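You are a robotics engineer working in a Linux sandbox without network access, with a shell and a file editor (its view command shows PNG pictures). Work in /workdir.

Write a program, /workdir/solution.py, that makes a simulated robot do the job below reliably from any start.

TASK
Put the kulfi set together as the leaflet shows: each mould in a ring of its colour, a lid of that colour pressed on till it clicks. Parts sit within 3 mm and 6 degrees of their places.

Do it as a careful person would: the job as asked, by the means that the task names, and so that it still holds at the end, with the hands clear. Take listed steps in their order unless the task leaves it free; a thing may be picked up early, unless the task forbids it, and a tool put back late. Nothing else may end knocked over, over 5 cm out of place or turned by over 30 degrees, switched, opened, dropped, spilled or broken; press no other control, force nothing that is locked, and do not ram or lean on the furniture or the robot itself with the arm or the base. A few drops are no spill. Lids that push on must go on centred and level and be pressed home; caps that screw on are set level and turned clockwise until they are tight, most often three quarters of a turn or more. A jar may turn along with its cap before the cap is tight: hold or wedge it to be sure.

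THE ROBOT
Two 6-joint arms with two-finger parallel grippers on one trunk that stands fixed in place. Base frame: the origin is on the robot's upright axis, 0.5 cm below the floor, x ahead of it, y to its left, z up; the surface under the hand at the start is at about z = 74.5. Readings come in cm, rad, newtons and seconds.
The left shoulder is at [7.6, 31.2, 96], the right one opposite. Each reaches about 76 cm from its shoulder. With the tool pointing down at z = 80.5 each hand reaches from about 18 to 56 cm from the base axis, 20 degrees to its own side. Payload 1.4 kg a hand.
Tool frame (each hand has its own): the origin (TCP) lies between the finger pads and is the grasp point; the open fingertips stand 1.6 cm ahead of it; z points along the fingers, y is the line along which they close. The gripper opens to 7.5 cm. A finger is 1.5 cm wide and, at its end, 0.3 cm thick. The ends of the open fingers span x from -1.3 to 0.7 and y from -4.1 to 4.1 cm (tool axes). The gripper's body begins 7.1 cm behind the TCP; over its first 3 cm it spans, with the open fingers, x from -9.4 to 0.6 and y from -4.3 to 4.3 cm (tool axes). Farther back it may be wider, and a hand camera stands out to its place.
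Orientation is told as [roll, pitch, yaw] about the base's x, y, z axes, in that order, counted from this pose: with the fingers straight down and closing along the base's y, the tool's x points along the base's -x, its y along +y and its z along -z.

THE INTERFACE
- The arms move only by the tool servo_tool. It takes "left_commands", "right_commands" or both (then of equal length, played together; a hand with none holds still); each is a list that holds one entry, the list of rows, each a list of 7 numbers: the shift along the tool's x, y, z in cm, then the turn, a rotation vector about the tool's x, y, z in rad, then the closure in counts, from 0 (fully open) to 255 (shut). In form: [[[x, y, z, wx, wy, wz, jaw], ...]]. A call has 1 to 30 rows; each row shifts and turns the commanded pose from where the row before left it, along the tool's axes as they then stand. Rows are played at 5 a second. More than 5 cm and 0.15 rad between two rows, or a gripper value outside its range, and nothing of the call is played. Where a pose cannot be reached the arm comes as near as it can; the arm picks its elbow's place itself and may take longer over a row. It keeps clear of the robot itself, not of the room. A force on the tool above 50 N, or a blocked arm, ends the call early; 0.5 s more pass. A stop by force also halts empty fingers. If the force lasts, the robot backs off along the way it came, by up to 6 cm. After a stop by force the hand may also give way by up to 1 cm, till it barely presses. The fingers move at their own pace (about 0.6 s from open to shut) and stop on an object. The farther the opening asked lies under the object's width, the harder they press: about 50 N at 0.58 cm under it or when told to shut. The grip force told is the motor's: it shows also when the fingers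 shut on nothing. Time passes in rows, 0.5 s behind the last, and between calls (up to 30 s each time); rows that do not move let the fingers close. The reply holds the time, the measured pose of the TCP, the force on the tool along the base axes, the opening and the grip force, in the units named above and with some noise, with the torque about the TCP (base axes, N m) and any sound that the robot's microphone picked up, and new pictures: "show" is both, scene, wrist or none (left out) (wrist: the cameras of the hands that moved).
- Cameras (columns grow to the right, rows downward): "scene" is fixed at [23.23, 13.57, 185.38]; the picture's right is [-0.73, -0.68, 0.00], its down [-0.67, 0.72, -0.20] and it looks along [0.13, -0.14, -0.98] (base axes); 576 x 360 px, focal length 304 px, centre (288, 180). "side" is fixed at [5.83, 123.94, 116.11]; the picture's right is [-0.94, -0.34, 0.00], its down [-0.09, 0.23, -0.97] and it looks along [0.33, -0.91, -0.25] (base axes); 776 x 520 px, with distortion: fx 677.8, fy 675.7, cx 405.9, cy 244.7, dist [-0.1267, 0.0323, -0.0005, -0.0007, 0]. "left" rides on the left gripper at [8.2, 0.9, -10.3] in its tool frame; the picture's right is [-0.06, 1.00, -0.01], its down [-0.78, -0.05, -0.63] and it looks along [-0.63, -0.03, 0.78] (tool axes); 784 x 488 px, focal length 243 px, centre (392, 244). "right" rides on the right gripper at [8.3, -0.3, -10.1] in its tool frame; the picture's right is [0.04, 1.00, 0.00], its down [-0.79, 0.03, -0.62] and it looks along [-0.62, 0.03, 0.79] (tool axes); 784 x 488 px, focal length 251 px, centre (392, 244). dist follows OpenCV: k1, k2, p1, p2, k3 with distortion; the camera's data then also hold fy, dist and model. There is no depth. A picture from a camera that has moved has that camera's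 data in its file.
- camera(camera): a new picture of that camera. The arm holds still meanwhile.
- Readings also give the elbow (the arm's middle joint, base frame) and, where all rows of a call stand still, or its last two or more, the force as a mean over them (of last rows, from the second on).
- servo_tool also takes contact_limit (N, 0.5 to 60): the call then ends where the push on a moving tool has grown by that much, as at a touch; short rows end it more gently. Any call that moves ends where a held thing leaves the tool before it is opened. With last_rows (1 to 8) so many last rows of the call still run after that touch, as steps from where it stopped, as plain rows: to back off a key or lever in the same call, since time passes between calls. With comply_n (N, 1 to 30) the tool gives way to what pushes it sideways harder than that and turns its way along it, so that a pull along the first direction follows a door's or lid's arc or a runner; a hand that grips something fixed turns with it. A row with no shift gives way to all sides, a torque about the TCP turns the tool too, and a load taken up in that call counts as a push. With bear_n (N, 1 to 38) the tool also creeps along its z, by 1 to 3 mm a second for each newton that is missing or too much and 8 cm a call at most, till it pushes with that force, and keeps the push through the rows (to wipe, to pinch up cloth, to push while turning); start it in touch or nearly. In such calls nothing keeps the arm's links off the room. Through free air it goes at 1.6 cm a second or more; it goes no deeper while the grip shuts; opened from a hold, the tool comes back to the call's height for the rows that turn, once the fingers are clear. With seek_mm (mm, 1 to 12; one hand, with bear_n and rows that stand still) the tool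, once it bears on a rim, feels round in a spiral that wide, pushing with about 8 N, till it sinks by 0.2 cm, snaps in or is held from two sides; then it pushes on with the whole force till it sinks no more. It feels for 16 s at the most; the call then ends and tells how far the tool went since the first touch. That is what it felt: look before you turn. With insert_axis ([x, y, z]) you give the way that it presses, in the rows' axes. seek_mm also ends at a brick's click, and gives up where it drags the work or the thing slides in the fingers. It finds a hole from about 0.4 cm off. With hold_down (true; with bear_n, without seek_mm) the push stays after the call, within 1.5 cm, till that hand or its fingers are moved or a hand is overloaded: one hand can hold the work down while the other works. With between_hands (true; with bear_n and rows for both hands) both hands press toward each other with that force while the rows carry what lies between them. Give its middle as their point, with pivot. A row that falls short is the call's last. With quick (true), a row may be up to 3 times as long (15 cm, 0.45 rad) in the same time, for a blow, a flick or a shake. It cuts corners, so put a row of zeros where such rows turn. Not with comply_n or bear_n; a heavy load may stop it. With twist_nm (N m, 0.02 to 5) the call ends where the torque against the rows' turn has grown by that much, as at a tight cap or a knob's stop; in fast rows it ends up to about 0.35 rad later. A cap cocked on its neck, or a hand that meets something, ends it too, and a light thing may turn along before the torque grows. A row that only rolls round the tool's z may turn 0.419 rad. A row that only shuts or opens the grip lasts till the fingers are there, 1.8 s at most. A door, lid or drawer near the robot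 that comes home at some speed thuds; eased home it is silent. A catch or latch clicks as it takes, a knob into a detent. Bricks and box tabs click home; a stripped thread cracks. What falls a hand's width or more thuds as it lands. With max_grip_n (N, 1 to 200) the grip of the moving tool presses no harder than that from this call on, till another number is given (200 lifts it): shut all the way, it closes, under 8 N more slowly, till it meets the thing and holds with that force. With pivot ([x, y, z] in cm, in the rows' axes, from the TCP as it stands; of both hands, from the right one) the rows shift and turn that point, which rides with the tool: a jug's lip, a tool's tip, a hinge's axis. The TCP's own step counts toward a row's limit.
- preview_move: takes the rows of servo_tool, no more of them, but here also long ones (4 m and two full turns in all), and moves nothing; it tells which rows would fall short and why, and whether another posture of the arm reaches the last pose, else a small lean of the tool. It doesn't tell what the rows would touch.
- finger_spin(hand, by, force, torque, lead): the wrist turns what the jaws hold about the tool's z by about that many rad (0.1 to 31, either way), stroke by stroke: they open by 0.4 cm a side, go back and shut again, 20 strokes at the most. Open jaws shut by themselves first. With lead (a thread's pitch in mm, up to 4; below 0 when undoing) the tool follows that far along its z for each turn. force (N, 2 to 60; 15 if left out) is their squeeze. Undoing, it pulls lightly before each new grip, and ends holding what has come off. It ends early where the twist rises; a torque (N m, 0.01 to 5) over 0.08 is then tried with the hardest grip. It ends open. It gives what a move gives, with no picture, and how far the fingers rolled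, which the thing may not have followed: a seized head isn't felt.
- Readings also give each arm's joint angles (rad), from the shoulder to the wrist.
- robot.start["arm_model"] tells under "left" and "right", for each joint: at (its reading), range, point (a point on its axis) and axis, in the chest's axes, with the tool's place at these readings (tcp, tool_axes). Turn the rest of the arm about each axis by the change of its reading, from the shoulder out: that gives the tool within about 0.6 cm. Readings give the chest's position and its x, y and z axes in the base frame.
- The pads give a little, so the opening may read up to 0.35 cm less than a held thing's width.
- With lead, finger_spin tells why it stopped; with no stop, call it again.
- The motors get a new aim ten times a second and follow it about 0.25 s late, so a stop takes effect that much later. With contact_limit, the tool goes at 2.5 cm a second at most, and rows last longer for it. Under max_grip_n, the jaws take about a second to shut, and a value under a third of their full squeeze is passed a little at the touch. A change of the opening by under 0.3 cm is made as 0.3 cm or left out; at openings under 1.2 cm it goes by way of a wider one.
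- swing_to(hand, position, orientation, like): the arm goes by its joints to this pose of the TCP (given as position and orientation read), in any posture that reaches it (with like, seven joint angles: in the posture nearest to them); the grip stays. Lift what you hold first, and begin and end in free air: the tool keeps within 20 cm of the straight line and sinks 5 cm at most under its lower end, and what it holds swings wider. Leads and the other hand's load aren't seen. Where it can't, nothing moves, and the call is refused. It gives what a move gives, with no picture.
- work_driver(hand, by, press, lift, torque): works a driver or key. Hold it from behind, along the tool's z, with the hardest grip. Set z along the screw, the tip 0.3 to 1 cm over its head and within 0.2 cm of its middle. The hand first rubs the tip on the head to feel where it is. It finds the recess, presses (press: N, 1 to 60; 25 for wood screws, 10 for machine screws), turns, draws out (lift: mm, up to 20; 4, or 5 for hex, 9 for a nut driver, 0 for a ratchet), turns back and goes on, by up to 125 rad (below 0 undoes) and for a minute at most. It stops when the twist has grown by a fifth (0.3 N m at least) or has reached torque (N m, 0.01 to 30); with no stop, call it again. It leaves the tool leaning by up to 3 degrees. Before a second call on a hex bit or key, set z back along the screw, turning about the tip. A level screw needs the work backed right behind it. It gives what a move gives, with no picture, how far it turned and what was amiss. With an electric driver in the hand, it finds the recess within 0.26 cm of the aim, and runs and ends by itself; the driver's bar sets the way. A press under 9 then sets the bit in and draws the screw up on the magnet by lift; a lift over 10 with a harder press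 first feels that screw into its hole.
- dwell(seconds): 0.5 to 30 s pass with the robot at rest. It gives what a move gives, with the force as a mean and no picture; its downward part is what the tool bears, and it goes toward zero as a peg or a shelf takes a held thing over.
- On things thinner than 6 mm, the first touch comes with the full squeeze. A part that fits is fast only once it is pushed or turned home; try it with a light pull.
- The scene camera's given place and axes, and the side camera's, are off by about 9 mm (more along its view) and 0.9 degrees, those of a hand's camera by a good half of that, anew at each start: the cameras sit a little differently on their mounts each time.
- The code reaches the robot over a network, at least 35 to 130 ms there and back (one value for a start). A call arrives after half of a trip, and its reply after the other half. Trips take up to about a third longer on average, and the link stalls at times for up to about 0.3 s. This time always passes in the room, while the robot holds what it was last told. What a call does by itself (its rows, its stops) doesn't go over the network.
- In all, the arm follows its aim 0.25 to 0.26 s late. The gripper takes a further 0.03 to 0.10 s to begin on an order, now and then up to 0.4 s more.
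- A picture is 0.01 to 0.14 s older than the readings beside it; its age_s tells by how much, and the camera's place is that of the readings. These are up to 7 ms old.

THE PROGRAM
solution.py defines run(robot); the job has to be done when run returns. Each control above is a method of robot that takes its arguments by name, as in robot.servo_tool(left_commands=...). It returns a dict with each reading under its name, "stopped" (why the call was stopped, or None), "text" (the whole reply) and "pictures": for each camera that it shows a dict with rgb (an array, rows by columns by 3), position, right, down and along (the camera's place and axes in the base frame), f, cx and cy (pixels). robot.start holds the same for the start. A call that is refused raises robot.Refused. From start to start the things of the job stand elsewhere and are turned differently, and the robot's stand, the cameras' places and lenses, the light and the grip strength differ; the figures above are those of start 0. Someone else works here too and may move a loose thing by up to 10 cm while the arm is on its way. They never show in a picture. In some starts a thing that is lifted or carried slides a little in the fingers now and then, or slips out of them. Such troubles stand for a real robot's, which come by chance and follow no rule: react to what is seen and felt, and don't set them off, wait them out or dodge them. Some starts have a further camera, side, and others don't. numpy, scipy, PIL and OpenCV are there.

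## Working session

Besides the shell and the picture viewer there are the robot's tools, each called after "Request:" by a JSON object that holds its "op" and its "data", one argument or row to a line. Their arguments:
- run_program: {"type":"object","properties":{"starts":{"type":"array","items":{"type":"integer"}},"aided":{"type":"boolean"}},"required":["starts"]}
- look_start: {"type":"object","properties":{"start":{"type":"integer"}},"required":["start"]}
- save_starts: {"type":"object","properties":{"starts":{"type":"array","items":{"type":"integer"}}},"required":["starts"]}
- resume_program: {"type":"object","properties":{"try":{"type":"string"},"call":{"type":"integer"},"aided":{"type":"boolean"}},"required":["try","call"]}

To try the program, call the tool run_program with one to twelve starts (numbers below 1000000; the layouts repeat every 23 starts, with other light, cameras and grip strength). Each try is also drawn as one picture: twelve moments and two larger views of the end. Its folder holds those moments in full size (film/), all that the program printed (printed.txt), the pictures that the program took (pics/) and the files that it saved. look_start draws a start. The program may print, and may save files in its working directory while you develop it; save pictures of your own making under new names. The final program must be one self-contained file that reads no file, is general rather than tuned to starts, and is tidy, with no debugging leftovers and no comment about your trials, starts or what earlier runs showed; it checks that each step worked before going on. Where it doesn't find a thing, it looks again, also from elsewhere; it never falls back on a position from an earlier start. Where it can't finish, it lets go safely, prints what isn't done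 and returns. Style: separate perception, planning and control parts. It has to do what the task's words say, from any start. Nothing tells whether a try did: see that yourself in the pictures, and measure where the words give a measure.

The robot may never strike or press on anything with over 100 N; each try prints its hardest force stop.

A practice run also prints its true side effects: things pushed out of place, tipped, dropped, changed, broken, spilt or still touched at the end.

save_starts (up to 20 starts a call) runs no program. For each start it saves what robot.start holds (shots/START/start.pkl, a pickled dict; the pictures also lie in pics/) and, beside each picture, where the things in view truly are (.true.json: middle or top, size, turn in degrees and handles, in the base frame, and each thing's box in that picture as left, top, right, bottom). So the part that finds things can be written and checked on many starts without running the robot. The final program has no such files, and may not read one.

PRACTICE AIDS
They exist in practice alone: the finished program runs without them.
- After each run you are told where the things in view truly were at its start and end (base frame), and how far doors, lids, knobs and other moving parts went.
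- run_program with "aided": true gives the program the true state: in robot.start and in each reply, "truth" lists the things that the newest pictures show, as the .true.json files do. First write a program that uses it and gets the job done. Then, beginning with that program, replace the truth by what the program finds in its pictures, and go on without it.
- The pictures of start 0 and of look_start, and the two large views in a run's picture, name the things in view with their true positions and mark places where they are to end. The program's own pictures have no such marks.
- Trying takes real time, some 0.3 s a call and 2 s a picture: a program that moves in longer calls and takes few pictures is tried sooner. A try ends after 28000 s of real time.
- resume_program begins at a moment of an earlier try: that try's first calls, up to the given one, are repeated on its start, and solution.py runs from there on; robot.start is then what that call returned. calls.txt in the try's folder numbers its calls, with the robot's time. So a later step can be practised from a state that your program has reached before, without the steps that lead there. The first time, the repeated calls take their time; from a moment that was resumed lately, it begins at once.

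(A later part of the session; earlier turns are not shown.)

```bash
cd /workdir && sed -n 420,660p src/c_see.py
```

```text
        for cell in SEARCH_GRID[(scores > 0.3) & (scores == ndimage.maximum_filter(scores, 7))]:
            from_stand = apply(inverse(world.stand.frame), [*cell, 0])[:2]
            if np.any(abs(from_stand) > STAND_HALF * world.scale):
                yield Body(kind, colour, shifted(rest, [*cell, 0]), world.table)


def perched_candidates(world, shots, masks, kind, colour):
    """Parts that may lie anyhow on or against something, where most shots show their colour."""
    cells = grid_over(WORK_AREA, 1.0).reshape(-1, 2)
    points = np.concatenate([np.column_stack([cells, np.full(len(cells), z)]) for z in range(1, 13)])
    shown, due = 0, 1.5
    for shot, mask in zip(shots, masks):
        pixels = shot.project(points + UP * world.level)
        shown, due = shown + sample(shot.likeness[colour] * mask, pixels), due + sample(mask, pixels)
    middle = np.median(points[np.argsort(shown / due)[-9:]], axis=0)
    for heading, lean in [(0, 0)] + [(angle, 70) for angle in range(0, 360, 60)]:
        part = Body(kind, colour, world.resting_pose(kind, heading * DEG, lean * DEG), world.table)
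        part.rest[:3, 3] = middle - part.rest[:3, 2] * part.middle
        search_near(world, shots, masks, part.loosen([1.2] * 3 + [0.4, 0.4, 0], part.middle), 1).settle()
        if lean_of(part.rest) < 100 * DEG:
            yield part


def find_parts(world, shots, toppled=False, perched=False):
    """Add the missing parts that the shots show, clearest first, and return them."""
    def unexplained():
        masks = [shot.clear.copy() for shot in shots]
        for shot, mask in zip(shots, masks):
            blot_bodies(world, shot, mask, margin=0)
        return masks

    def score(body):
        frame = body.frame
        return shape_scores(shots, masks, body.colour, world.profiles(body)[0],
                            frame[None, :3, 3], frame[:3, 2])[0] - 0.04 * body.stray

    def has_room(body):
        return all(np.linalg.norm(other.centre - body.centre) > 3.5 for other in world.loose())

    masks, candidates, found = unexplained(), [], []
    for kind, colour in world.missing():
        if perched:
            candidates += perched_candidates(world, shots, masks, kind, colour)
        else:
            candidates += resting_candidates(world, shots, masks, kind, colour, toppled)
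    while True:
        wanted = world.missing()
        candidates = [c for c in candidates if (c.kind, c.colour) in wanted and has_room(c)]
        scores = [score(candidate) for candidate in candidates]
        if not candidates or max(scores) < 0.42:
            return found
        found.append(candidates[int(np.argmax(scores))])
        world.bodies.append(found[-1])
        masks = unexplained()


def calibrate(world, overhead, sidelong):
    """Find the set, and with it its size, the table's height and the errors of arms and cameras."""
    shots = [overhead, *sidelong]
    if not (find_stand(world, [overhead]) or find_stand(world, shots)):
        return False
    nodes = [overhead.carrier.loosen([0.6, 0.6, 1.2] + [0.6 * DEG] * 3),
             world.table.loosen([0, 0, 1, 0, 0, 0]), world.stand.loosen([3, 3, 0, 0, 0, 0.3])]
    adjust(world, [overhead], nodes, (3, 2, 2), scale_doubt=0.05)
    for shot in sidelong:
        nodes += shot.carrier.loosen([0.08] * 3 + [0.25 * DEG] * 3).lineage()
        align(world, shot, [0.7] * 3 + [3 * DEG] * 3, rounds=5)
    adjust(world, shots, nodes, (6, 5, 4, 3, 2), scale_doubt=0.05)
    nodes += [part.loosen_on_table(2) for part in find_parts(world, shots)]
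    adjust(world, shots, nodes, (5, 4, 3, 2, 2), scale_doubt=0.05)
    for node in (world.table, world.stand, *world.bodies):
        node.settle()
    return confirmed(evidence(world, shots)[world.stand])


CAMERA_DOUBTS = [0.3] * 3 + [0.7 * DEG] * 3


def refresh(world, overhead, sidelong):
    """Find again what has been moved or lost. Tells whether everything is accounted for."""
    shots, many_views = [overhead, *sidelong], len(sidelong) > 1

    def fit():
        things = [world.stand.loosen([1, 1, 0, 0, 0, 0.1])]
        things += [part.loosen_on_table(1.0) for part in world.loose()]
        adjust(world, shots, things + [shot.carrier.loosen(CAMERA_DOUBTS) for shot in sidelong],
               (6, 5, 4, 3, 2, 2))
        for node in things:
            node.settle()
        return [evidence(world, [shot]) for shot in shots]

    def is_there(node, views, share=0.55):
        counts = [view[node] for view in views]
        return (sum(counts)[1] < 10 or confirmed(sum(counts), share)
                or sum(confirmed(count, 0.85) for count in counts) > 2)

    def weed():
        views = fit()
        for part in world.loose():
            if lean_of(part.rest) < 8 * DEG and part.rest[2, 3] < 0.4:
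                part.rest = pose(position=part.rest[:3, 3] * [1, 1, 0])
            unlikely = part.stray or world.clutter.clearance(part.centre[None])[0] < 0
            if not is_there(part, views) or unlikely and not many_views:
                world.forget(part)

    if not is_there(world.stand, fit(), 0.62):
        find_stand(world, shots)
    weed()
    if find_parts(world, shots, toppled=True):
        weed()
    if many_views and find_parts(world, shots, perched=True):
        weed()
    return is_there(world.stand, fit()) and not world.missing()


def held_pose(tool, part):
    """Where a part lies once the pads have centred it, with its y along the tool's."""
    local = inverse(tool) @ part
    axis = unit(local[:3, 2] * [1, 0, 1])
    return tool @ pose(np.column_stack([np.cross([0, 1, 0], axis), [0, 1, 0], axis]),
                       local[:3, 3] * [1, 0, 1])


def track(world, shot, target, unsure=None, slide=1.0):
    """Correct the poses of the hand, its load and what it sees by one picture from the hand.

    Seated parts are taken to sit as they should, but for the unsure one. Slide scales how far
    the load is expected to lie from where it was last seen.
    """
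    load = world.load_of(shot.carrier)
    vital = [node for node in (target and world.root(target), load, unsure) if node]

    def fit(spread, lost=()):
        nodes = [shot.carrier.loosen(CAMERA_DOUBTS), world.stand.loosen([0.3, 0.3, 0, 0, 0, DEG])]
        for body in world.bodies:
            if body is load:
                nodes.append(body.loosen_in_hand(1.0 if body in lost else slide))
            elif body.seated:
                nodes.append(body.loosen_in_seat((3 if body is unsure else 0.7) * DEG))
            elif body.parent is world.table:
                nodes.append(body.loosen_on_table(0.4 if body is target else 0.2))
        align(world, shot, [spread] * 3 + [0.7 * DEG] * 3)
        adjust(world, [shot], nodes, (round(20 * spread), 7, 5, 4))
        for body in {load, unsure} & set(lost):
            refit(world, shot, body)
        adjust(world, [shot], nodes, (3, 2, 2))
        return evidence(world, [shot])

    counts = fit(0.35)
    lost = [node for node in vital if not confirmed(counts[node], 0.75)]
    if lost:
        wider = fit(1.0, lost)
        gain = sum(merit(wider[node]) - merit(counts[node]) for node in vital)
        counts = wider if gain > 0.1 else fit(0.35)
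    for node in vital:
        if confirmed(counts[node]) and node is not unsure:
            node.settle()
    return counts


def check_seat(world, shot, part):
    """Fit a seated part freely and note whether it sits askew. Returns the evidence for it."""
    count = track(world, shot, part, unsure=part)[part]
    proper = part.parent.frame @ world.seat(part.kind)
    off = inverse(proper) @ part.frame
    part.askew = confirmed(count, 0.7) and not part.clicked and (lean_of(off) > 5 * DEG or off[2, 3] > 0.45)
    part.hang(part.parent, part.frame if part.askew else proper)
    return count


class Clutter:
    """The room taken by other things: what the cameras could not see the bare table through."""

    AREA = np.array([[0.0, -80.0], [100.0, 80.0]])
    LAYER, LOW, TALLEST = 2, 10, 28
    TRUNK = (17.5, 47.0, 90.0)

    def __init__(self, world, overhead, sidelong):
        cells = grid_over(self.AREA, 1.0)
        layers = np.arange(self.LAYER, self.TALLEST + 1, self.LAYER)
        points = np.stack([np.dstack([cells, np.full(cells.shape[:2], world.level + height)])
                           for height in layers], axis=2)
        free, seen = [], []
        for shot in (overhead, *sidelong):
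            unknown = np.ones_like(shot.clear)
            blot_bodies(world, shot, unknown, margin=5)
            shot.blot(unknown, world.stand_corners(), margin=6)
            bare, pixels = self.bare_table(world, shot, unknown), shot.project(points)
            telling = shot.clear if shot is overhead else shot.clear * unknown
            free.append(sample(bare * telling, pixels))
            seen.append(sample(telling, pixels))
        empty = (sum(free) > 0.55 * sum(seen)) | (free[0] > 0.5) & (sum(free) > 0.3 * sum(seen))
        rooted = self.LAYER * (np.cumsum(empty, axis=2) < 2).sum(2) * (empty[..., :3].sum(2) < 2)
        low = (layers * (~empty & (free[0] < 0.5)))[..., layers <= self.LOW].max(2)
        self.heights = np.maximum(rooted, low).astype(float)
        from_stand = abs(apply(inverse(world.stand.frame), points[:, :, 0])[..., :2])
        self.heights[(from_stand < STAND_HALF * world.scale + 2).all(2)] = 0
        for body in world.loose():
            self.heights[np.linalg.norm(cells - body.place[:2], axis=2) < 4] = 0
        self.heights = ndimage.grey_opening(self.heights, size=3)
        front, side, top = self.TRUNK
        self.heights[(cells[..., 0] < front + 5) & (abs(cells[..., 1]) < side - 8)] = 0
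        self.heights[(cells[..., 0] < front) & (abs(cells[..., 1]) < side)] = top - world.level
        taken = np.arange(45) < self.heights[..., None]
        self.distance = ndimage.distance_transform_edt(~taken) - ndimage.distance_transform_edt(taken)
        self.origin = np.array([*self.AREA[0], world.level])

    @staticmethod
    def bare_table(world, shot, unknown):
        """The pixels that show smooth stretches of the table top, plain or with a pale stain."""
        soft = cv2.GaussianBlur(shot.rgb, (0, 0), 1.0)
        shade = np.log(soft + 0.02)
        front = grid_over(np.array([[26.0, -45.0], [70.0, 50.0]]), 1.5).reshape(-1, 2)
        pixels = shot.project(np.column_stack([front, np.full(len(front), world.level)]))
        shades = sample(shade, pixels)[sample(shot.clear * unknown, pixels) > 0.99]
        shades = shades[np.ptp(shades, axis=1) < 0.25]
        if len(shades) < 50:
            return np.zeros_like(shot.clear)
        shades = shades[shades.mean(1) < np.percentile(shades.mean(1), 25) + 0.4]
        shade -= np.median(shades, axis=0)
        grey = shade.mean(2)
        smooth = abs(grey - cv2.GaussianBlur(grey, (0, 0), 2)) < 0.04
        smooth &= ndimage.gaussian_gradient_magnitude(grey, 1.0) < float(os.environ['G'])
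        plain = (np.ptp(shade, axis=2) < 0.14) & (abs(grey) < 0.36)
        hue, saturation, _ = cv2.split(cv2.cvtColor(soft, cv2.COLOR_RGB2HSV))
        stained = (abs(hue - 44) < 12) & (saturation < 0.52) & (grey > 0.1) & (saturation > 0.3 * grey)
        bare = (plain & (smooth | ndimage.binary_dilation(stained, iterations=5))) | stained
        labels, count = ndimage.label(ndimage.binary_opening(bare | (unknown == 0), iterations=3))
        sizes = np.bincount(labels.ravel())
        typical = np.bincount(labels[(abs(grey) < 0.15) | stained], minlength=count + 1)
        return ((labels > 0) & ((sizes > 1500) & (typical > 0.3 * sizes))[labels]).astype(np.float32)

    def clearance(self, points):
        return ndimage.map_coordinates(self.distance, np.moveaxis(points - self.origin, -1, 0),
                                       order=1, mode="nearest")
```

```bash
cd /workdir && cat src/d_plan.py
```

```text
# ======================================================================================
# Planning
# ======================================================================================

@dataclass(frozen=True)
class Handling:
    """How a part is taken and set down."""
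    height: float        # where on its axis it is gripped
    depth: float         # how far the fingertips reach past that place
    width: float         # its width there
    room: float          # extra opening to take it
    release: float       # extra opening to let it go
    force: float         # squeeze in N
    play: float          # how far off the middle it may enter its seat
    hover: float         # how far over the grip, or the seat, the hand looks first


BY_THE_NECK = Handling(height=6.9, depth=1.0, width=2 * MOULD_RADIUS, room=2.0, release=1.5,
                       force=20, play=0.25, hover=7)
BY_THE_KNOB = Handling(height=2.05, depth=0.4, width=2 * KNOB_RADIUS, room=2.2, release=2.4,
                       force=40, play=0.11, hover=6)
BY_THE_BRIM = Handling(height=0.5, depth=0.7, width=2 * LID_RADIUS, room=2.0, release=2.0,
                       force=20, play=0.3, hover=7)

FINGERTIP = np.array([-0.1, 0.0, 1.55])
TILTS = np.array([8, 14, 20, 26, 32, 37, 42, 46, 50, 56, 62]) * DEG
STRAY_TILTS = np.arange(-160, 161, 6) * DEG
TWISTS = np.array([0, 12, -12, 25, -25, 40, -40, 55, -55, 72, -72, 90, -90]) * DEG
RELAY_COST, HIGHEST_COST = 3.0, 80.0

# Poses high over the table: bearing outward, distance from the arm's foot, height, tilt, twist.
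PARKED = (75, 21, 108, 24, 0)
LOOKOUTS = [(45, 30, 107, 22, -50), (0, 40, 107, 25, 10), (-10, 24, 107, 28, 0), (-26, 34, 107, 23, 35)]

# The hand as balls (x, y, z, radius) in tool axes; a finger's y counts outward from its pad.
FINGER_BALLS = np.array(
    [(x, 0.15, 1.3, 0.25) for x in (0.3, -0.5)] + [(x, 0.3, -0.4, 0.35) for x in (0.2, -1, -2)]
    + [(x, 0.55, -2.2, 0.6) for x in (0.1, -1.7, -3.3)] + [(x, 1, -4.3, 1) for x in (-0.4, -2.4, -4.3)]
    + [(x, 1.2, -6.6, 1.3) for x in (0, -2.8, -5.6, -8.3)])
PALM_BALLS = np.array(
    [(x, y, -8.8, 1.8) for x in (-1.1, -4.4, -7.7) for y in (-2.8, 0, 2.8)]
    + [(-4.4, 0, z, 4) for z in (-13, -17, -21, -25)] + [(-10, 0, -16.6, 4)]
    + [(x, 0, -12.5, 1.2) for x in (2, 5)])


def high_pose(arm, spec):
    angle, radius, height, tilt, twist = spec
    return arm.chain.polar(arm.side * angle * DEG, radius, height, tilt * DEG, arm.side * twist * DEG)


def handling_of(part):
    if part.kind == "mould":
        return BY_THE_NECK
    return BY_THE_KNOB if lean_of(part.frame) < 55 * DEG else BY_THE_BRIM


def grip_pose(world, handling, frame, heading, tilt):
    """The tool's pose that holds a part; heading and tilt count as if the part stood upright."""
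    rotation = hand_turn(heading, tilt)
    place = UP * handling.height * world.scale - rotation @ (FINGERTIP - UP * handling.depth)
    return pose(swing(UP, frame[:3, 2]), frame[:3, 3]) @ pose(rotation, place)


def tilt_in_hand(part):
    """The hand's tilt at which the part that it holds is upright."""
    return np.arctan2(-part.rest[0, 2], -part.rest[2, 2])


def carrying_pose(held, goal, rotation):
    """The tool's pose, turned about like this, that brings the held part onto the goal."""
    rotation = swing(rotation @ held[:3, 2], goal[:3, 2]) @ rotation
    return pose(rotation, goal[:3, 3] - rotation @ held[:3, 3])


class Room:
    """Rates how near an arm, its hand and its load come to everything else."""

    def __init__(self, world, arm, width, spare=(), load=None):
        self.world, self.arm = world, arm
        self.solids = [(inverse(body.frame), profile[:, 0].max(), profile[0, 1], profile[-1, 1])
                       for body in world.bodies
                       if body.kind != "ring" and body not in spare and world.table in body.lineage()
                       for profile in world.profiles(body)]
        balls = [PALM_BALLS, [[*apply(arm.mount, [0, 0, -1.2]), 2.2]]]
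        balls += [np.column_stack([on_finger(FINGER_BALLS[:, :3], side, width), FINGER_BALLS[:, 3]])
                  for side in (-1, 1)]
        if load:
            rims = apply(load.rest, lathe(world.profiles(load)[0], 8))
            balls.append(np.column_stack([rims, np.full(len(rims), 0.2)]))
        self.balls = np.vstack(balls)
        self.to_stand, self.level = inverse(world.stand.frame), world.level

    def gaps(self, points):
        """Each point's distance from the table, the stand and the parts."""
        def outside(*excess):
            return np.linalg.norm(np.maximum(excess, 0), axis=0) + np.minimum(np.max(excess, axis=0), 0)

        box = abs(apply(self.to_stand, points)) - np.array([*STAND_HALF, STAND_HEIGHT]) * self.world.scale
        gaps = np.minimum(points[..., 2] - self.level, outside(*np.moveaxis(box, -1, 0)))
        for to_solid, radius, low, high in self.solids:
            x, y, z = np.moveaxis(apply(to_solid, points), -1, 0)
            gaps = np.minimum(gaps, outside(np.hypot(x, y) - radius, low - z, z - high))
        return gaps

    def cost(self, postures, margin):
        """Zero where all of these joint postures keep the margin, and more the less they do."""
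        centres = []
        for joints in postures:
            links = self.arm.chain.chain(joints)[1]
            centres.append(np.vstack([apply(self.arm.true_pose(joints), self.balls[:, :3]),
                                      np.linspace(links[2], links[3], 6)]))
        centres, radii = np.array(centres), np.r_[self.balls[:, 3], [3.5] * 6]
        margin = np.reshape(margin, (-1, 1))
        tight = max(0.0, 1 - ((self.gaps(centres) - radii) / margin).min())
        crowded = np.maximum(0, margin + 1 + radii - self.world.clutter.clearance(centres)).max(0)
        return 30 * tight ** 3 + 4 * tight + 0.3 * crowded.max() ** 2 + 0.05 * (crowded ** 2).sum()


@dataclass
class Stance:
    """How an arm holds a part that has the pose `frame`."""
    cost: float
    arm: object
    handling: Handling
    frame: np.ndarray = None
    heading: float = None
    tilt: float = None

    def grip(self, world, frame):
        return grip_pose(world, self.handling, frame, self.heading, self.tilt)


def awkwardness(rotation, outward):
    """How far a hand's attitude is from the one that suits an arm reaching out this way."""
    heading = bearing(np.cross(rotation[:, 1], UP))
    ahead, _, up = turn(-UP * heading) @ rotation[:, 2]
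    tilt, twist = np.arctan2(ahead, -up) / DEG, ((heading - outward) / DEG + 180) % 360 - 180
    if not -43 < tilt < 66 or abs(twist) > 115 or abs(rotation[2, 1]) > 0.55:
        return np.inf
    return 0.4 * ((tilt - 20) / 14) ** 2 + 0.5 * (twist / 45) ** 2 + 10 * rotation[2, 1] ** 2


def alike(one, other):
    near = np.linalg.norm((one - other)[:2, 3]) < 3
    return near and np.linalg.norm(twist_between(one, other)[3:]) < 15 * DEG


def stances(world, arms, handling, frame, spare, tilts=TILTS):
    """For each arm and tilt, the best way to take or set down a part that has this pose."""
    in_stand = any(world.stand in body.lineage() for body in spare)
    width = handling.width * world.scale + (handling.release if in_stand else handling.room)
    best = {}
    for arm in arms:
        room, outward = Room(world, arm, width, spare), bearing(frame[:3, 3] - arm.chain.foot)
        headings = outward + TWISTS
        if lean_of(frame) > 15 * DEG:
            headings = bearing(frame[:3, 2]) + np.r_[TWISTS[:5], TWISTS[:5] + np.pi]
        if lean_of(frame) > 160 * DEG:
            headings = np.arange(0, 360, 20) * DEG
        for tilt, heading in itertools.product(tilts, headings):
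            grip = grip_pose(world, handling, frame, heading, tilt)
            cost = awkwardness(grip[:3, :3], outward) + sum(alike(grip, bad) for bad in world.mishaps)
            least = best[arm, tilt].cost if (arm, tilt) in best else HIGHEST_COST
            low = arm.reach(grip) if cost < least else None
            high = None if low is None else arm.reach(shifted(grip, UP * handling.hover), low)
            if high is not None:
                cost += 8 * max(0.0, 0.8 - min(low[2], high[2])) ** 2
                cost += room.cost(np.linspace(low, high, 3), margin=1.4)
                if cost < least:
                    best[arm, tilt] = Stance(cost, arm, handling, frame, heading, tilt)
    return best


@dataclass
class Transfer:
    """One pick and place, to a seat or, without one, to the table."""
    cost: float = np.inf
    take: Stance = None
    put: Stance = None
    part: Body = None
    seat: Body = None


def cheapest(options):
    return min(options, key=lambda option: option.cost, default=Transfer())


def link(takes, puts, part=None, seat=None, extra=0.0):
    return cheapest(Transfer(takes[key].cost + puts[key].cost + extra, takes[key], puts[key], part, seat)
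                    for key in takes if key in puts)


def free_spots(world, arms, part, distance, count=3):
    """Roomy places on the table at about this distance from the arms' feet."""
    cells = grid_over(np.array([[28.0, -50.0], [58.0, 52.0]]), 2.0).reshape(-1, 2)
    spots = np.column_stack([cells, np.full(len(cells), world.level)])
    room = Room(world, arms[0], 0, [part])
    room.level = -np.inf
    space = np.minimum(room.gaps(spots + UP), world.clutter.clearance(spots + UP))
    distances = np.array([np.linalg.norm(cells - arm.chain.foot[:2], axis=1) for arm in arms])
    merit = np.minimum(space, 8) - 0.2 * abs(distances - distance).max(0) - 99 * (space < 4.5)
    chosen = []
    while len(chosen) < count and merit.max() > -50:
        chosen.append(spots[merit.argmax()])
        merit[np.linalg.norm(spots - chosen[-1], axis=1) < 7] = -99
    return chosen


def plan_seating(world, arms, parts, seat):
    """The best move toward filling a seat: straight there, or first to where a better grip is had."""
    there = [body for body in world.bodies if seat in body.lineage()]
    handling = handling_of(parts[0])
    puts = stances(world, arms, handling, seat.frame @ world.seat(parts[0].kind), there)
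    takes = {part: stances(world, arms, handling, part.frame, there if part.seated else [part])
             for part in parts}
    options = [link(takes[part], puts, part, seat) for part in parts]
    if cheapest(options).cost > RELAY_COST + cheapest(puts.values()).cost and not parts[0].seated:
        for part in parts:
            for spot in free_spots(world, arms, part, distance=43):
                between = stances(world, arms, handling, pose(position=spot), [part])
                options.append(link(takes[part], between, part, extra=RELAY_COST + link(between, puts).cost))
    return cheapest(options)


def plan_setting_down(world, arm, handling, part, takes):
    """The best move that leaves a part upright on the table, or lying so that it can be righted."""
    def ways(lean, tilts):
        for spot in free_spots(world, [arm], part, distance=34):
            outward = bearing(spot - arm.chain.foot)
            for heading in outward + np.arange(0, 360 if lean else 1, 60) * DEG:
                frame = shifted(world.resting_pose(part.kind, heading, lean), spot)
                yield stances(world, [arm], handling, frame, [part], tilts)

    def righting(takes):
        return cheapest(link(takes, puts, part, extra=2 * (lean / (30 * DEG)) ** 2) for lean, puts in rights)

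    tilts = {*STRAY_TILTS, *(tilt for _, tilt in takes)}
    rights = []
    for lean in RIGHTING_LEANS[part.kind]:
        if righting(takes).cost > 2 * RELAY_COST:
            rights += [(lean, puts) for puts in ways(lean, tilts)]
    options = [righting(takes)]
    if options[0].cost > 6 * RELAY_COST:
        options += [link(takes, lying, part, extra=RELAY_COST + min(righting(lying).cost, 40))
                    for lying in ways(LYING_LEAN[part.kind], tilts)]
    return cheapest(options)


def plan_righting(world, arms, part):
    handling = handling_of(part)
    takes = {arm: stances(world, [arm], handling, part.frame, [part], STRAY_TILTS) for arm in arms}
    return cheapest(plan_setting_down(world, arm, handling, part, takes[arm]) for arm in arms if takes[arm])


def plan_held(world, arm, handling, part, seat):
    """Where to take a part that is already in the hand: to the seat if that is easy, else aside."""
    tilt = tilt_in_hand(part)
    takes = {(arm, tilt): Stance(0.0, arm, handling)}
    if seat and handling is not BY_THE_BRIM:
        puts = stances(world, [arm], handling, seat.frame @ world.seat(part.kind), [seat], [tilt])
        if cheapest(puts.values()).cost < 4 * RELAY_COST:
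            return link(takes, puts, part, seat)
    return plan_setting_down(world, arm, handling, part, takes)


def plan_route(world, arm, goal):
    """Joint postures that lead to the goal posture, over or around whatever is in the way."""
    def raised(joints, height):
        tool = arm.chain.tool(joints)
        for rise, tilt in itertools.product(np.arange(height - tool[2, 3], 1, -4), (0, 12, 24)):
            lifted = arm.chain.reach(nudged(tool, np.r_[UP * rise, -tilt * DEG * tool[:3, 1]]), joints)
            if lifted is not None:
                return lifted
        return joints

    def drawn_in(joints, height):
        angle = bearing(arm.chain.tool(joints)[:3, 3] - arm.chain.foot)
        return arm.chain.reach(arm.chain.polar(angle, 26, height, 28 * DEG))

    def filled(corners):
        postures = [corners[0]]
        for start, end in zip(corners, corners[1:]):
            way = twist_between(arm.chain.tool(start), arm.chain.tool(end))
            count = max(np.linalg.norm(way[:3]) / 2.2, np.linalg.norm(way[3:]) / 0.08,
                        abs(end - start).max() / 0.1)
            postures += list(np.linspace(start, end, int(np.ceil(count)) + 1)[1:])
        return postures

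    if world.clutter is None:
        return filled([arm.joints, goal])
    room = Room(world, arm, max(arm.width, arm.opening), load=world.load_of(arm.tool))
    routes = [(0.0, [])]
    for rise in (14, 19, 24, 30, 36):
        height = world.level + rise
        ends = raised(arm.joints, height), raised(goal, height)
        inner = drawn_in(arm.joints, height), drawn_in(goal, height)
        routes += [(0.02 * rise, ends), (0.3 + 0.02 * rise, [ends[0], *inner, ends[1]])]
        routes += [(0.2 + 0.02 * rise, [ends[0], corner, ends[1]]) for corner in inner]
    best, least = None, np.inf
    for effort, corners in sorted(routes, key=lambda route: route[0]):
        if effort < least and all(corner is not None for corner in corners):
            postures = filled([arm.joints, *corners, goal])
            places = np.array([arm.chain.tool(joints)[:3, 3] for joints in postures])
            from_ends = np.linalg.norm(places[:, None] - places[[0, -1]], axis=2).min(1)
            cost = effort + room.cost(postures, np.minimum(3.5, 1.5 + 0.3 * from_ends))
            if cost < least:
                best, least = postures, cost
    return best


@dataclass(frozen=True)
class Step:
    """A part to be put on a seat or, without one, to be stood up on the table."""
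    kind: str
    colour: str
    seat: Body = None

    def __str__(self):
        return f"a {self.colour} {self.kind} " + (f"is not home on its {self.seat.kind}" if self.seat
                                                  else "lies astray")


def open_steps(world):
    """What is left to do: tidy up, then the leaflet's order, moulds from left to right, then lids."""
    steps = [Step(part.kind, part.colour) for part in world.loose() if part.stray]
    rings = world.of("ring")
    moulds = [world.load_of(ring) for ring in rings]
    steps += [Step("mould", ring.colour, ring) for ring, mould in zip(rings, moulds)
              if mould is None or mould.askew]
    for mould in moulds:
        lid = mould and world.load_of(mould)
        if mould and not mould.askew and not (lid and lid.clicked):
            steps.append(Step("lid", mould.colour, mould))
    return steps


def parts_for(world, step):
    """The part that is on the step's seat already, or else the loose ones that would do."""
    if step.seat and world.load_of(step.seat):
        return [world.load_of(step.seat)]
    return [part for part in world.loose()
            if (part.kind, part.colour) == (step.kind, step.colour) and part.stray == (not step.seat)]
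```

```bash
cd /workdir && cat src/e_control.py src/f_job.py
```

```text
# ======================================================================================
# Control
# ======================================================================================

class Setback(Exception):
    """A step did not work out; the job looks again and goes on from what it then sees."""


class Arm:
    """One arm with its hand camera. Poses are true ones; the arm corrects for its readings' errors."""

    FULL_OPENING, MOST_LAG = 7.5, 2.0
    STIFFNESS = np.array([80, 80, 80, 12, 12, 12])  # N m per rad
    LOST_MOTION = np.array([0, 1.5, 1.5, 5.5, 0, 0]) * DEG  # what friction swallows at a reversal
    TOUCH, PRESS_STEP, HARDEST_PRESS = 4.0, 3.0, 36.0  # N
    JOINT_DOUBTS = np.array([1, 1.5, 1.5, 2, 2, 2]) * DEG

    def __init__(self, robot, hand):
        self.robot, self.hand, self.side = robot, hand, HANDS[hand]
        self.chain = Kinematics(robot.start, hand)
        self.model = Node(pose())
        self.model.slack = np.zeros(18)
        self.tool = Node(pose(), self.model)
        self.opening, self.handling, self.clicks = self.FULL_OPENING, None, 0
        self.note(robot.start)
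        self.aim, self.aim_known = self.read, True
        self.mount = inverse(self.read) @ camera_pose(robot.start["pictures"][hand])

    def note(self, reply):
        told = Rotation.from_euler("xyz", reply[f"{self.hand}_orientation"]).as_matrix()
        self.read = pose(told @ FINGERS_DOWN, reply[f"{self.hand}_position"])
        self.joints = np.array(reply[f"{self.hand}_joint angles"])[Kinematics.JOINTS]
        self.width = reply[f"{self.hand}_gripper_width"]
        self.push = reply[f"{self.hand}_wrist_force"][2]
        self.clicks += any(sound in str(reply.get("heard")) for sound in ("snap", "click"))
        self.model.rest, self.model.basis = self.read, self.error_basis(self.joints)[1]

    def error_basis(self, joints):
        """How offsets of the joints, the foot and the hand, and sag, would move the tool."""
        tool, jacobian = self.chain.jacobian(joints)
        sag = jacobian[:, 1:4] * jacobian[2, 1:4] * DEG / 30
        moves = np.hstack([jacobian * self.JOINT_DOUBTS, sag, 0.5 * np.eye(6, 3)])
        return tool, np.hstack([np.kron(np.eye(2), tool[:3, :3].T) @ moves,
                                np.diag([0.5] * 3 + [1.5 * DEG] * 3)])

    def true_pose(self, joints):
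        tool, basis = self.error_basis(joints)
        twist = basis @ self.model.slack
        return tool @ pose(turn(twist[3:]), twist[:3])

    def reach(self, target, seed=None):
        """The joint readings at which the tool truly has this pose, or None."""
        joints = self.chain.solve(target, seed)
        if joints is None:
            return None
        return self.chain.reach(target @ inverse(self.true_pose(joints)) @ self.chain.tool(joints), joints)

    def send(self, aims, still=0, **options):
        """Lead the commanded pose through these poses, then hold it for some rows.

        Rows are relative, so none may fall short, or the commanded pose would no longer be known.
        """
        jaw = float(np.clip(255 * (1 - self.opening / self.FULL_OPENING), 0, 255))
        rows, joints = [], self.joints
        for aim in aims:
            joints = self.chain.nearest(aim, joints)
            way = twist_between(self.aim, self.chain.tool(joints))
            count = 1 + int(max(np.linalg.norm(way[:3]) / 3.5, np.linalg.norm(way[3:]) / 0.12))
            for _ in range(count):
                step = inverse(self.aim) @ nudged(self.aim, way / count)
                rows.append([*step[:3, 3].tolist(), *turn_vector(step[:3, :3]).tolist(), jaw])
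                self.aim = nudged(self.aim, way / count)
        rows += [[0, 0, 0, 0, 0, 0, jaw]] * still
        for first in range(0, len(rows), 30):
            commands = {f"{self.hand}_commands": [rows[first:first + 30]]}
            try:
                reply = self.robot.servo_tool(**commands, **options)
                self.note(reply)
                trouble = reply["stopped"]
            except self.robot.Refused as refusal:
                trouble = f"refused to move: {refusal}"
            if trouble:
                self.aim, self.aim_known = self.read, False
                raise Setback(f"the arm {trouble.split(';')[0]}")

    def follow(self, postures):
        """Go through free air, at the end of which the tool rests about where it is commanded."""
        self.send([self.chain.tool(joints) for joints in postures[1:]], still=1)
        if not self.aim_known or np.linalg.norm((self.aim - self.read)[:3, 3]) > self.MOST_LAG:
            goal, self.aim, self.aim_known = self.aim, self.read, True
            self.send([goal], still=1)

    def shift(self, way, step=1.0):
        count = 1 + int(np.linalg.norm(way) / step)
        self.send([shifted(self.aim, way * (i + 1) / count) for i in range(count)])

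    def correct(self, goal):
        """Make up for most of what the tool's pose lacks, in free air."""
        error = twist_between(self.tool.frame, goal)
        self.send([nudged(self.aim, error * share) for share in (0.5, 1)])

    def run_up(self, high, low):
        """The posture from which to reach `high`, so that no joint reverses on the way to `low`."""
        return np.clip(high - np.sign(low - high) * self.LOST_MOTION, self.chain.low, self.chain.high)

    def glide(self, goal, point, tolerance, gate=0.0):
        """Sink onto the goal in small steps, or till something is touched; tell how high it ends.

        The readings steer a point of the tool, so that friction can't hold it off its line. Before
        that point sinks through a gate, so high over the goal, it waits to be within the tolerance.
        """
        heights, pushes, sinks = [], [], []
        while True:
            height = (apply(self.tool.frame, point) - apply(goal, point))[2]
            in_gate = point + goal[2, :3] * max(0.0, gate - height)
            error = (apply(goal, in_gate) - apply(self.tool.frame, in_gate))[:2]
            heights.append(height)
            pushes.append(self.push)
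            stalled = len(sinks) > 1 and heights[-3] - height <= 0.5 * sum(sinks[-2:])
            leeway = height - gate - (0.25 if gate else -0.2)
            wait = leeway > 0 and sinks.count(0) < 6 and np.linalg.norm(error) > max(tolerance, 0.25 * leeway)
            if stalled and np.mean(pushes[-2:]) > self.TOUCH or len(sinks) > 45:
                return height
            if height < 0.12 and not wait:
                return height
            sinks.append(0 if wait else np.clip(0.3 * height, 0.25, 0.8))
            steering = 0 if gate and height < gate / 2 else 0.6
            self.send([shifted(self.aim, np.r_[steering * np.clip(error, -1, 1), -sinks[-1]])])

    def grip(self, handling):
        self.handling = handling
        self.set_fingers(0, max_grip_n=handling.force)

    def set_fingers(self, opening, **options):
        self.opening = min(opening, self.FULL_OPENING)
        self.send([], still=3 if opening else 6, **options)

    def press(self):
        """Push straight down, ever harder, till something clicks; then ease off.

        The joints are springs, so each is aimed beyond its place by what the force will bend it.
        """
        resting = self.chain.solve(self.aim, self.joints)
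        resting = self.joints if resting is None else resting
        place, clicks, jacobian = self.tool.place, self.clicks, self.chain.jacobian(self.joints)[1]
        per_newton = -jacobian[2] / 100 / self.STIFFNESS
        joints = resting
        for _ in np.arange(0, 1.3 * self.HARDEST_PRESS, self.PRESS_STEP):
            drift = np.r_[(place - self.tool.place)[:2], np.zeros(4)]
            if self.clicks > clicks or self.push > self.HARDEST_PRESS or np.linalg.norm(drift) > 0.6:
                break
            step = self.PRESS_STEP * per_newton + np.linalg.solve(jacobian, drift)
            self.send([self.chain.tool(joints + share * step) for share in (0.5, 1)])
            joints = joints + step
        self.send([self.chain.tool(eased) for eased in np.linspace(joints, resting, 8)[1:]])

    def shoot(self, lasting=False):
        """A picture from the hand. A lasting one keeps its pose when the arm moves on."""
        carrier = self.tool
        if lasting:
            model = Node(self.read)
            model.basis, model.slack = self.model.basis, self.model.slack
            carrier = Node(pose(), model)
        shot = Shot(self.robot.camera(camera=self.hand)["pictures"][self.hand], carrier, self.mount)
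        shot.hide_gripper(self.width)
        return shot


# ======================================================================================
# The job
# ======================================================================================

class Job:
    TRIES_PER_STEP, MOST_MOVES = 8, 45

    def __init__(self, robot):
        self.robot, self.world = robot, World()
        self.arms = [Arm(robot, hand) for hand in HANDS]
        self.working = None
        self.eye = camera_pose(robot.start["pictures"]["scene"])

    # ----- moving about -----

    def hover(self, arm, goal, most, least):
        """Travel to as high over the goal as the arm reaches within these limits; tell how high."""
        low = arm.reach(goal)
        for height in np.arange(most, least, -1.0):
            high = arm.reach(shifted(goal, UP * height))
            if high is not None and low is not None:
                start = arm.run_up(high, low)
                arm.follow([*plan_route(self.world, arm, start), *np.linspace(start, high, 4)])
                return height
        raise Setback(f"the {arm.hand} hand can't reach its goal")

    def rise_to(self, arm, spec):
        arm.follow(plan_route(self.world, arm, arm.chain.reach(high_pose(arm, spec))))

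    def use(self, arm):
        """Give one arm, or none, the table to itself."""
        if self.working not in (None, arm):
            self.rise_to(self.working, PARKED)
        self.working = arm

    def holds(self, arm):
        return -0.6 < arm.width - arm.handling.width * self.world.scale < 0.9

    # ----- looking -----

    def overhead(self, eye):
        return Shot(self.robot.camera(camera="scene")["pictures"]["scene"], Node(eye))

    def survey(self):
        """Find the set and the clutter, and calibrate the cameras and the arms on the set."""
        world, sidelong = World(), []
        for arm in self.arms:
            arm.model.slack[:] = 0
            arm.shift(UP * max(0.0, 101 - arm.read[2, 3]), step=2)
            outward = arm.side * bearing(arm.read[:3, 3] - arm.chain.foot) / DEG
            self.rise_to(arm, (outward, *PARKED[1:]))
            self.rise_to(arm, PARKED)
        overhead = self.overhead(self.eye)
        for arm in self.arms:
            self.use(arm)
            shots = []
            for spec in LOOKOUTS:
                self.rise_to(arm, spec)
                shots.append(arm.shoot(lasting=True))
            arm.mount = find_mount(shots, arm.width)
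            for shot in shots:
                shot.mount = arm.mount
                shot.hide_gripper(arm.width)
            sidelong += shots
        self.use(None)
        if not calibrate(world, overhead, sidelong):
            raise Setback("the stand is not to be seen")
        if refuted(evidence(world, [self.overhead(overhead.frame)])[world.stand]):
            raise Setback("the stand was moved while it was measured")
        world.clutter = Clutter(world, overhead, sidelong)
        self.world, self.eye = world, overhead.frame

    def look_again(self):
        """Bring the world up to date, from more and more places while something is missing."""
        first = self.working or self.arms[0]
        rounds = [[(first, LOOKOUTS[2])]]
        rounds += [[(arm, spec) for spec in LOOKOUTS]
                   for arm in sorted(self.arms, key=lambda arm: arm is not first)]
        shots = []
        for lookouts in rounds:
            for arm, spec in lookouts:
                self.use(arm)
                self.rise_to(arm, spec)
                shots.append(arm.shoot(lasting=True))
            if refresh(self.world, self.overhead(self.eye), shots):
                return

    def watch(self, arm, target, slide=1.0):
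        """Take a picture from the hand; make sure of the load, the target and their neighbours."""
        world, shot = self.world, arm.shoot()
        load = world.load_of(arm.tool)
        tilt = load and tilt_in_hand(load)
        counts = track(world, shot, target, target if target and target.askew else None, slide)
        if load and not self.holds(arm):
            raise Setback(f"the {load} has left the fingers")
        if load and target and not confirmed(counts[load], 0.5):
            raise Setback(f"the {load} can't be made out in the fingers")
        if load and abs(tilt_in_hand(load) - tilt) > 12 * DEG:
            raise Setback(f"the {load} has swung in the fingers")
        if target and not confirmed(counts[world.root(target)], 0.6):
            raise Setback(f"the {target} is not where it was")
        for part in world.loose():
            near = np.linalg.norm((part.place - arm.tool.place)[:2]) < 20
            if near and refuted(counts[part]) and not part.doubted:
                part.doubted = True
                raise Setback(f"a {part} nearby is not where it was")
        return shot, counts

    def inspect(self, arm, part):
        """Look whether a seated part sits as it should, and any other that seems not to."""
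        shot, counts = self.watch(arm, part)
        for body in [b for b in self.world.bodies if b.seated and self.world.stand in b.lineage()]:
            if body in part.lineage() or counts[body][1] >= 20 and not confirmed(counts[body]):
                if refuted(check_seat(self.world, shot, body)) and body is part:
                    self.world.forget(part)
                    raise Setback(f"the {part} has not stayed in its place")

    # ----- handling -----

    def approach(self, arm, target, goal, point, high, low):
        """Come down over a goal that is worked out anew after a picture at each of two heights."""
        high = self.hover(arm, goal(), max(high, low + 2), low + 0.5)
        self.watch(arm, target)
        arm.correct(shifted(goal(), UP * max(high - 1, low + 0.5)))
        if arm.glide(shifted(goal(), UP * low), point, tolerance=0.4) > 0.5:
            raise Setback(f"something is in the way over the {target or 'table'}")
        self.watch(arm, target, slide=0.3)

    def pick(self, part, stance):
        arm, world, handling = stance.arm, self.world, stance.handling

        def goal():
            return stance.grip(world, part.frame)

        self.use(arm)
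        opening = arm.opening = min(handling.width * world.scale + handling.room, arm.FULL_OPENING)
        top = max(apply(b.frame, world.surface(b.kind))[:, 2].max() for b in world.bodies
                  if part in b.lineage())
        self.approach(arm, part, goal, FINGERTIP, handling.hover, top + 1.3 - apply(goal(), FINGERTIP)[2])
        if arm.glide(shifted(goal(), 0.1 * UP), FINGERTIP, tolerance=0.25) > 0.4:
            raise Setback(f"the fingers did not get round the {part}")
        arm.grip(handling)
        if not self.holds(arm):
            arm.set_fingers(opening)
            raise Setback(f"the fingers missed the {part}")

    def put_on_table(self, part, stance):
        arm, world = stance.arm, self.world

        def goal():
            return carrying_pose(part.rest, stance.frame, stance.grip(world, stance.frame)[:3, :3])

        self.approach(arm, None, goal, part.rest[:3, 3], stance.handling.hover, 2.0)
        if arm.glide(shifted(goal(), -0.2 * UP), part.rest[:3, 3], tolerance=1.0, gate=1.5) > 2.5:
            raise Setback(f"the {part} did not get down to the table")
        lying = lean_of(stance.frame) > 60 * DEG
        part.hang(world.table, part.frame if lying else pose(position=[*part.place[:2], world.level]))
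        self.let_go(arm)
        self.watch(arm, part)

    def put_on_seat(self, part, stance, seat):
        """Lower the held part into its place; if it catches, try again a little nearer or farther."""
        arm, world, handling = stance.arm, self.world, stance.handling

        def goal(aside=0.0):
            rest = pose(position=(seat.frame @ world.seat(part.kind))[:3, 3] + aside)
            return carrying_pose(part.rest, rest, hand_turn(stance.heading, stance.tilt))

        depth = (HEIGHTS[seat.kind] - SEAT_HEIGHT[part.kind]) * world.scale
        high = max(handling.hover, HEIGHTS[part.kind] * world.scale + 2)
        clicks, ahead = arm.clicks, turn(UP * stance.heading)[:, 0]
        for aside in handling.play * np.array([0, -1.2, 1.2]):
            self.approach(arm, seat, goal, part.rest[:3, 3], high, depth + 1.6)
            if arm.glide(goal(aside * ahead), part.rest[:3, 3], handling.play, depth) < 0.4:
                part.hang(seat, seat.frame @ world.seat(part.kind))
                return self.fasten(arm, part, clicks)
            arm.shift(UP * high)
            if seat.seated:
                self.inspect(arm, seat)
            if seat.askew:
                break
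        raise Setback(f"the {part} did not go down into its place")

    def fasten(self, arm, part, clicks):
        """Press a seated lid unless it has clicked since that count; let go; look at the result."""
        try:
            if part.kind == "lid" and arm.clicks == clicks:
                arm.press()
        finally:
            part.clicked, part.askew = part.kind == "lid" and arm.clicks > clicks, False
            self.let_go(arm)
        self.inspect(arm, part)

    def let_go(self, arm):
        arm.set_fingers(arm.width + arm.handling.release)
        arm.shift(UP * (arm.handling.hover + 1))

    # ----- the course of the job -----

    def held(self):
        return self.working and self.world.load_of(self.working.tool)

    def plan(self, step):
        world, held = self.world, self.held()
        if held:
            held.fumbles += 1
            fits = step and (held.kind, held.colour) == (step.kind, step.colour) and held.fumbles < 3
            seat = step.seat if fits and not world.load_of(step.seat) else None
            return plan_held(world, self.working, self.working.handling, held, seat)
        parts = parts_for(world, step)
        if not parts:
            raise Setback(f"no {step.colour} {step.kind} is at hand")
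        if step.seat:
            return plan_seating(world, self.arms, parts, step.seat)
        return cheapest(plan_righting(world, self.arms, part) for part in parts)

    def carry_out(self, transfer):
        if transfer.cost > HIGHEST_COST:
            raise Setback("there is no safe way to make the next move")
        part, arm = transfer.part, transfer.take.arm
        if part is not self.held():
            self.pick(part, transfer.take)
            if part.seated and not part.askew:
                return self.fasten(arm, part, arm.clicks)
            part.hang(arm.tool, held_pose(arm.tool.frame, part.frame))
            part.askew, part.fumbles = False, 0
            arm.shift(UP * arm.handling.hover)
        if transfer.seat:
            self.put_on_seat(part, transfer.put, transfer.seat)
        else:
            self.put_on_table(part, transfer.put)

    def back_off(self):
        arm = self.working
        if arm and arm.tool.place[2] < self.world.level + 16:
            arm.shift(5 * UP)

    def recover(self):
        """Get the hand clear, and see how things stand."""
        if self.working:
            self.world.mishaps.append(self.working.tool.frame)
        if self.held() and not self.holds(self.working):
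            self.world.forget(self.held())
        self.back_off()
        self.look_again()

    def assemble(self):
        """Work through the open steps; the last moves are kept for putting down what is held."""
        tries, troubled = Counter(), bool(self.world.missing())
        for move in range(self.MOST_MOVES + 3):
            try:
                if troubled:
                    self.recover()
                steps = [step for step in open_steps(self.world) if tries[step] < self.TRIES_PER_STEP]
                step = steps[0] if steps and move < self.MOST_MOVES else None
                if not step and not self.held():
                    return
                tries[step] += 1
                self.carry_out(self.plan(step))
                troubled = False
            except Setback as setback:
                print(f"Looking again, as {setback}.")
                troubled = True

    def withdraw(self):
        self.back_off()
        self.use(None)


def insist(action, tries=3):
    """Repeat an action till it goes through without a setback; tell whether it did."""
    for _ in range(tries):
        try:
            action()
            return True
        except Setback as setback:
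            print(f"A try failed, as {setback}.")
    return False


def run(robot):
    job = Job(robot)
    if insist(job.survey):
        job.assemble()
    else:
        print("Not done: the set was not found, so nothing is put together.")
    insist(job.withdraw)
    for step in open_steps(job.world):
        print(f"Not done: {step}.")
```

```bash
cd /workdir && cat exp/h3.py && cat exp/h2.py && cat exp/h1.py && cat dev.py && ls /tmp/sv
```

```text
from replay import *
ims=[];tot=[]
for f in sorted(glob.glob('/tmp/sv/*.pkl'),key=lambda f:int(f[8:-4])):
    W,shots,things,off,_=pickle.load(open(f,'rb'));C=Clutter(W,shots[0],shots[1:]);o=[]
    k=2;im=cv2.resize(cv2.applyColorMap((C.heights*8).astype(np.uint8),cv2.COLORMAP_VIRIDIS)[...,::-1],None,fx=k,fy=k,interpolation=cv2.INTER_NEAREST).copy()
    for t in things:
        if t['size'][0]>25: continue
        h=t['size'][2];r=t['size'][0]/2;P=lathe([(r,2),(r,h*.6),(r*(.35 if 'bottle' in t['name'] or 'liquid' in t['name'] else 1),h)],12)+[*(t['centre'][:2]+off),W.level]
        o.append('%s %.1f'%(t['name'],C.clearance(P).max()));tot.append(max(0,C.clearance(P).max()))
        cv2.circle(im,(int((t['centre'][1]+80.5)*k),int((t['centre'][0]+.5)*k)),int(r*k),(255,0,0),1)
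    for b in W.loose(): cv2.circle(im,(int((b.place[1]+80.5)*k),int((b.place[0]+.5)*k)),5,(255,255,255),1)
    cv2.putText(im,f[8:-4],(150,14),0,.5,(255,255,255));ims.append(im)
    print(f[8:-4],'taken',(C.heights[24:64,35:130]>0).sum(),'|',', '.join(o))
print(np.sum(np.square(tot)));tile(ims,5,'a')
from replay import *
R=Run(sys.argv[1]);W,shots,_,tr=R.at(R.calls[0]);calibrate(W,shots[0],shots[1:]);ims=[]
for i in map(int,sys.argv[2:]):
    s=shots[i];u=np.ones_like(s.clear);blot_bodies(W,s,u,5);s.blot(u,W.stand_corners(),6);b=Clutter.bare_table(W,s,u)
    im=(s.rgb*255).clip(0,255).astype(np.uint8);cv2.drawContours(im,cv2.findContours((b*s.clear).astype(np.uint8),cv2.RETR_LIST,cv2.CHAIN_APPROX_NONE)[0],-1,(255,0,0),1);im[::6,::6][(b*s.clear)[::6,::6]>0]=(0,255,255)
    ims.append(im[::-1,::-1] if i else im)
tile(ims,2,'a')
from replay import *
# clutter maps with true things on top
ims=[]
for d in sorted(sum([glob.glob('/workdir/runs/'+a) for a in sys.argv[1:]],[])):
    R=Run(d.split('/')[-1]);k=3;im=cv2.resize(cv2.applyColorMap((R.heights*8).astype(np.uint8),cv2.COLORMAP_VIRIDIS)[...,::-1],None,fx=k,fy=k,interpolation=cv2.INTER_NEAREST).copy();seen={}
    for n,b in R.S:
        for t in pickle.loads(b)[3] or []:
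            if t['name'] not in('kulfi mould','mould lid'): seen.setdefault(t['name'],t)
    for t in list(seen.values())+[t for t in pickle.loads(R.S[0][1])[3] or [] if t['name'] not in seen]:
        c=(int((t['centre'][1]+80.5)*k),int((t['centre'][0]+.5)*k));cv2.circle(im,c,int(t['size'][0]/2*k),(255,0,0) if t['name'] in seen else (255,255,255),1)
        if t['name'] in seen: cv2.putText(im,'%.0f'%t['size'][2],(c[0]-8,c[1]+4),0,.4,(255,0,0))
    cv2.putText(im,d.split('/')[-1],(180,14),0,.5,(255,255,255));ims.append(im)
tile(ims,3,'a')


# ---------------- development wrapper ----------------
import json, pickle, time, traceback
np.set_printoptions(precision=2, suppress=True, linewidth=220)
_T=[];_S=[];_N=[0];_last={};_job=[None]
def _p(*a): _T.append('%4d '%_N[0]+' '.join(str(x) for x in a))
def _jl(a,r):
    q=np.array(r[a.hand+'_joint angles'])[Kinematics.JOINTS];c=a.chain.solve(a.aim,q)
    return '' if c is None else 'dq '+' '.join('%.1f'%x for x in (q-c)/DEG)
class _Robot:
    def __init__(s,r): s.r=r;s.start=r.start;s.Refused=r.Refused
    def __getattr__(s,n):
        def f(**k):
            r=getattr(s.r,n)(**k);_N[0]+=1;_last.update(r)
            if n=='servo_tool':
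                h='left' if 'left_commands' in k else 'right';a=[a for a in _job[0].arms if a.hand==h][0]
                _p('      mv',h[0],len(k[h+'_commands'][0]),np.array(r[h+'_position']),'lag',np.array(r[h+'_position'])-a.aim[:3,3],'F',np.array(r[h+'_wrist_force']).round().astype(int),'w',r[h+'_gripper_width'],_jl(a,r),r['stopped'] or '',r.get('heard') or '',{x:y for x,y in k.items() if x in('bear_n','seek_mm')} or '')
                if r['stopped'] or r.get('heard'): _p('  !!',r['stopped'],r.get('heard'))
            return r
        return f
def _wrap(owner,name,after=None,before=None):
    g=owner if isinstance(owner,dict) else None;f=g[name] if g else getattr(owner,name)
    def w(*a,**k):
        if before: before(*a,**k)
        t=time.process_time();r=f(*a,**k)
        if after: after(r,time.process_time()-t,*a,**k)
        return r
    if g: g[name]=w
    else: setattr(owner,name,w)
def _st(s): return '%s t%.0f h%.0f c%.1f'%(s.arm.hand,(s.tilt or 0)/DEG,(s.heading or 0)/DEG,s.cost)
def _snap(world,shots,extra):
    c,world.clutter=world.clutter,None
    _S.append((_N[0],pickle.dumps((world,[(s.carrier,s.mount,s.focal,s.n,getattr(s,'w',None)) for s in shots],extra,_last.get('truth')))));world.clutter=c
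def _tr(r,t,world,shot,target,*a,**k):
    load=world.load_of(shot.carrier);tw=lambda n:n.basis@n.slack/([1]*3+[DEG]*3)
    o=['   track cam',tw(shot.carrier)]
    if target: o+=['tgt',target.place,'%d/%d'%tuple(r[target]),'%d/%d'%tuple(r[world.root(target)])]
    if target and target.seated: o+=['seat' if k else 'lean',tw(target)[:5]]
    if load: o+=['load',load.rest[:3,3],round(np.arctan2(-load.rest[0,2],-load.rest[2,2])/DEG,1),'%d/%d'%tuple(r[load])]
    if load and _last.get('truth'):
        c=[t for t in _last['truth'] if t['name'].endswith(load.kind)]
        if c: t=min(c,key=lambda t:np.linalg.norm(t['centre']-apply(load.frame,[0,0,t['size'][2]/2])));o+=['tilt',round(lean_of(load.frame)/DEG,1),t['tilt']]
    o+=['REFUTED %s %s'%(b,c) for b,c in r.items() if refuted(c) and b is not world.stand and b.kind!='ring']
    _p(*o)
def _world(r,t,world,*a,**k):
    _p('WORLD',r,'%.1fs s %.4f z %.2f stand'%(t,world.scale,world.level),world.stand.place[:2],round(bearing(world.stand.frame[:,0])/DEG,1),' '.join('%s%s%s%s'%(b.colour[0],b.kind[0],b.place[:2].round(1),'STRAY z%.1f l%.0f h%.0f'%(b.rest[2,3],lean_of(b.rest)/DEG,bearing(b.rest[:3,2])/DEG) if b.stray else '') for b in world.loose()),world.missing())
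_G=globals()
import sys,types
_m=sys.modules['lib']=types.ModuleType('lib')
for _c in (World,Node,Body): _c.__module__='lib';setattr(_m,_c.__name__,_c)
_wrap(Shot,'__init__',before=lambda s,*a:setattr(s,'n',_N[0]))
_wrap(Shot,'hide_gripper',before=lambda s,w:setattr(s,'w',w))
_wrap(_G,'track',_tr,lambda world,shot,target,*a,**k:_snap(world,[shot],target))
_wrap(_G,'calibrate',_world,lambda world,o,s:_snap(world,[o,*s],'calibrate'))
_wrap(_G,'refresh',_world,lambda world,o,s,**k:_snap(world,[o,*s],'refresh'))
_wrap(Job,'plan',lambda r,t,*a:_p('PLAN %.1fs'%t,*([r.part,r.part.place[:2],_st(r.take),'->',_st(r.put),'' if r.seat else 'TABLE %s lean %.0f'%(r.put.frame[:2,3],lean_of(r.put.frame)/DEG),'c%.1f'%r.cost] if r.part else [None])))
_wrap(_G,'check_seat',lambda r,t,w,s,p:p.askew and _p('ASKEW',p))
_wrap(Arm,'glide',lambda r,t,a,goal,p,*x,**k:_p('    glide',twist_between(a.tool.frame@pose(position=p),goal@pose(position=p))/([1]*3+[DEG]*3),'HIGH' if r>.4 else ''))
_wrap(Arm,'press',lambda r,t,a:_p('    press',a.clicks))
_wrap(Job,'inspect',lambda r,t,j,a,p:p.kind=='lid' and not p.clicked and _p('ASKEW no click',p))
_wrap(Setback,'__init__',before=lambda s,m:_p('SETBACK',m))
_wrap(Job,'__init__',before=lambda j,r:_job.__setitem__(0,j))
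_run=run
def run(robot):
    t=time.process_time()
    try:
        _run(_Robot(robot))
    except BaseException:
        _p(traceback.format_exc());print(traceback.format_exc()[-600:])
    if 'truth' in robot.start:
        T=robot.camera(camera='scene')['truth'];json.dump(T,open('end.json','w'))
    print('calls',_N[0],'cpu %.0f'%(time.process_time()-t))
    open('trace.txt','w').write('\n'.join(_T)+'\n');c=_job[0].world.clutter
    pickle.dump((_S,c and c.heights,{k:v for k,v in robot.start.items() if k!='pictures'}),open('snaps.pkl','wb'))
12.pkl
13.pkl
14.pkl
15.pkl
16.pkl
17.pkl
18.pkl
19.pkl
2.pkl
20.pkl
21.pkl
22.pkl
3.pkl
4.pkl
5.pkl
6.pkl
7.pkl
8.pkl
9.pkl
```

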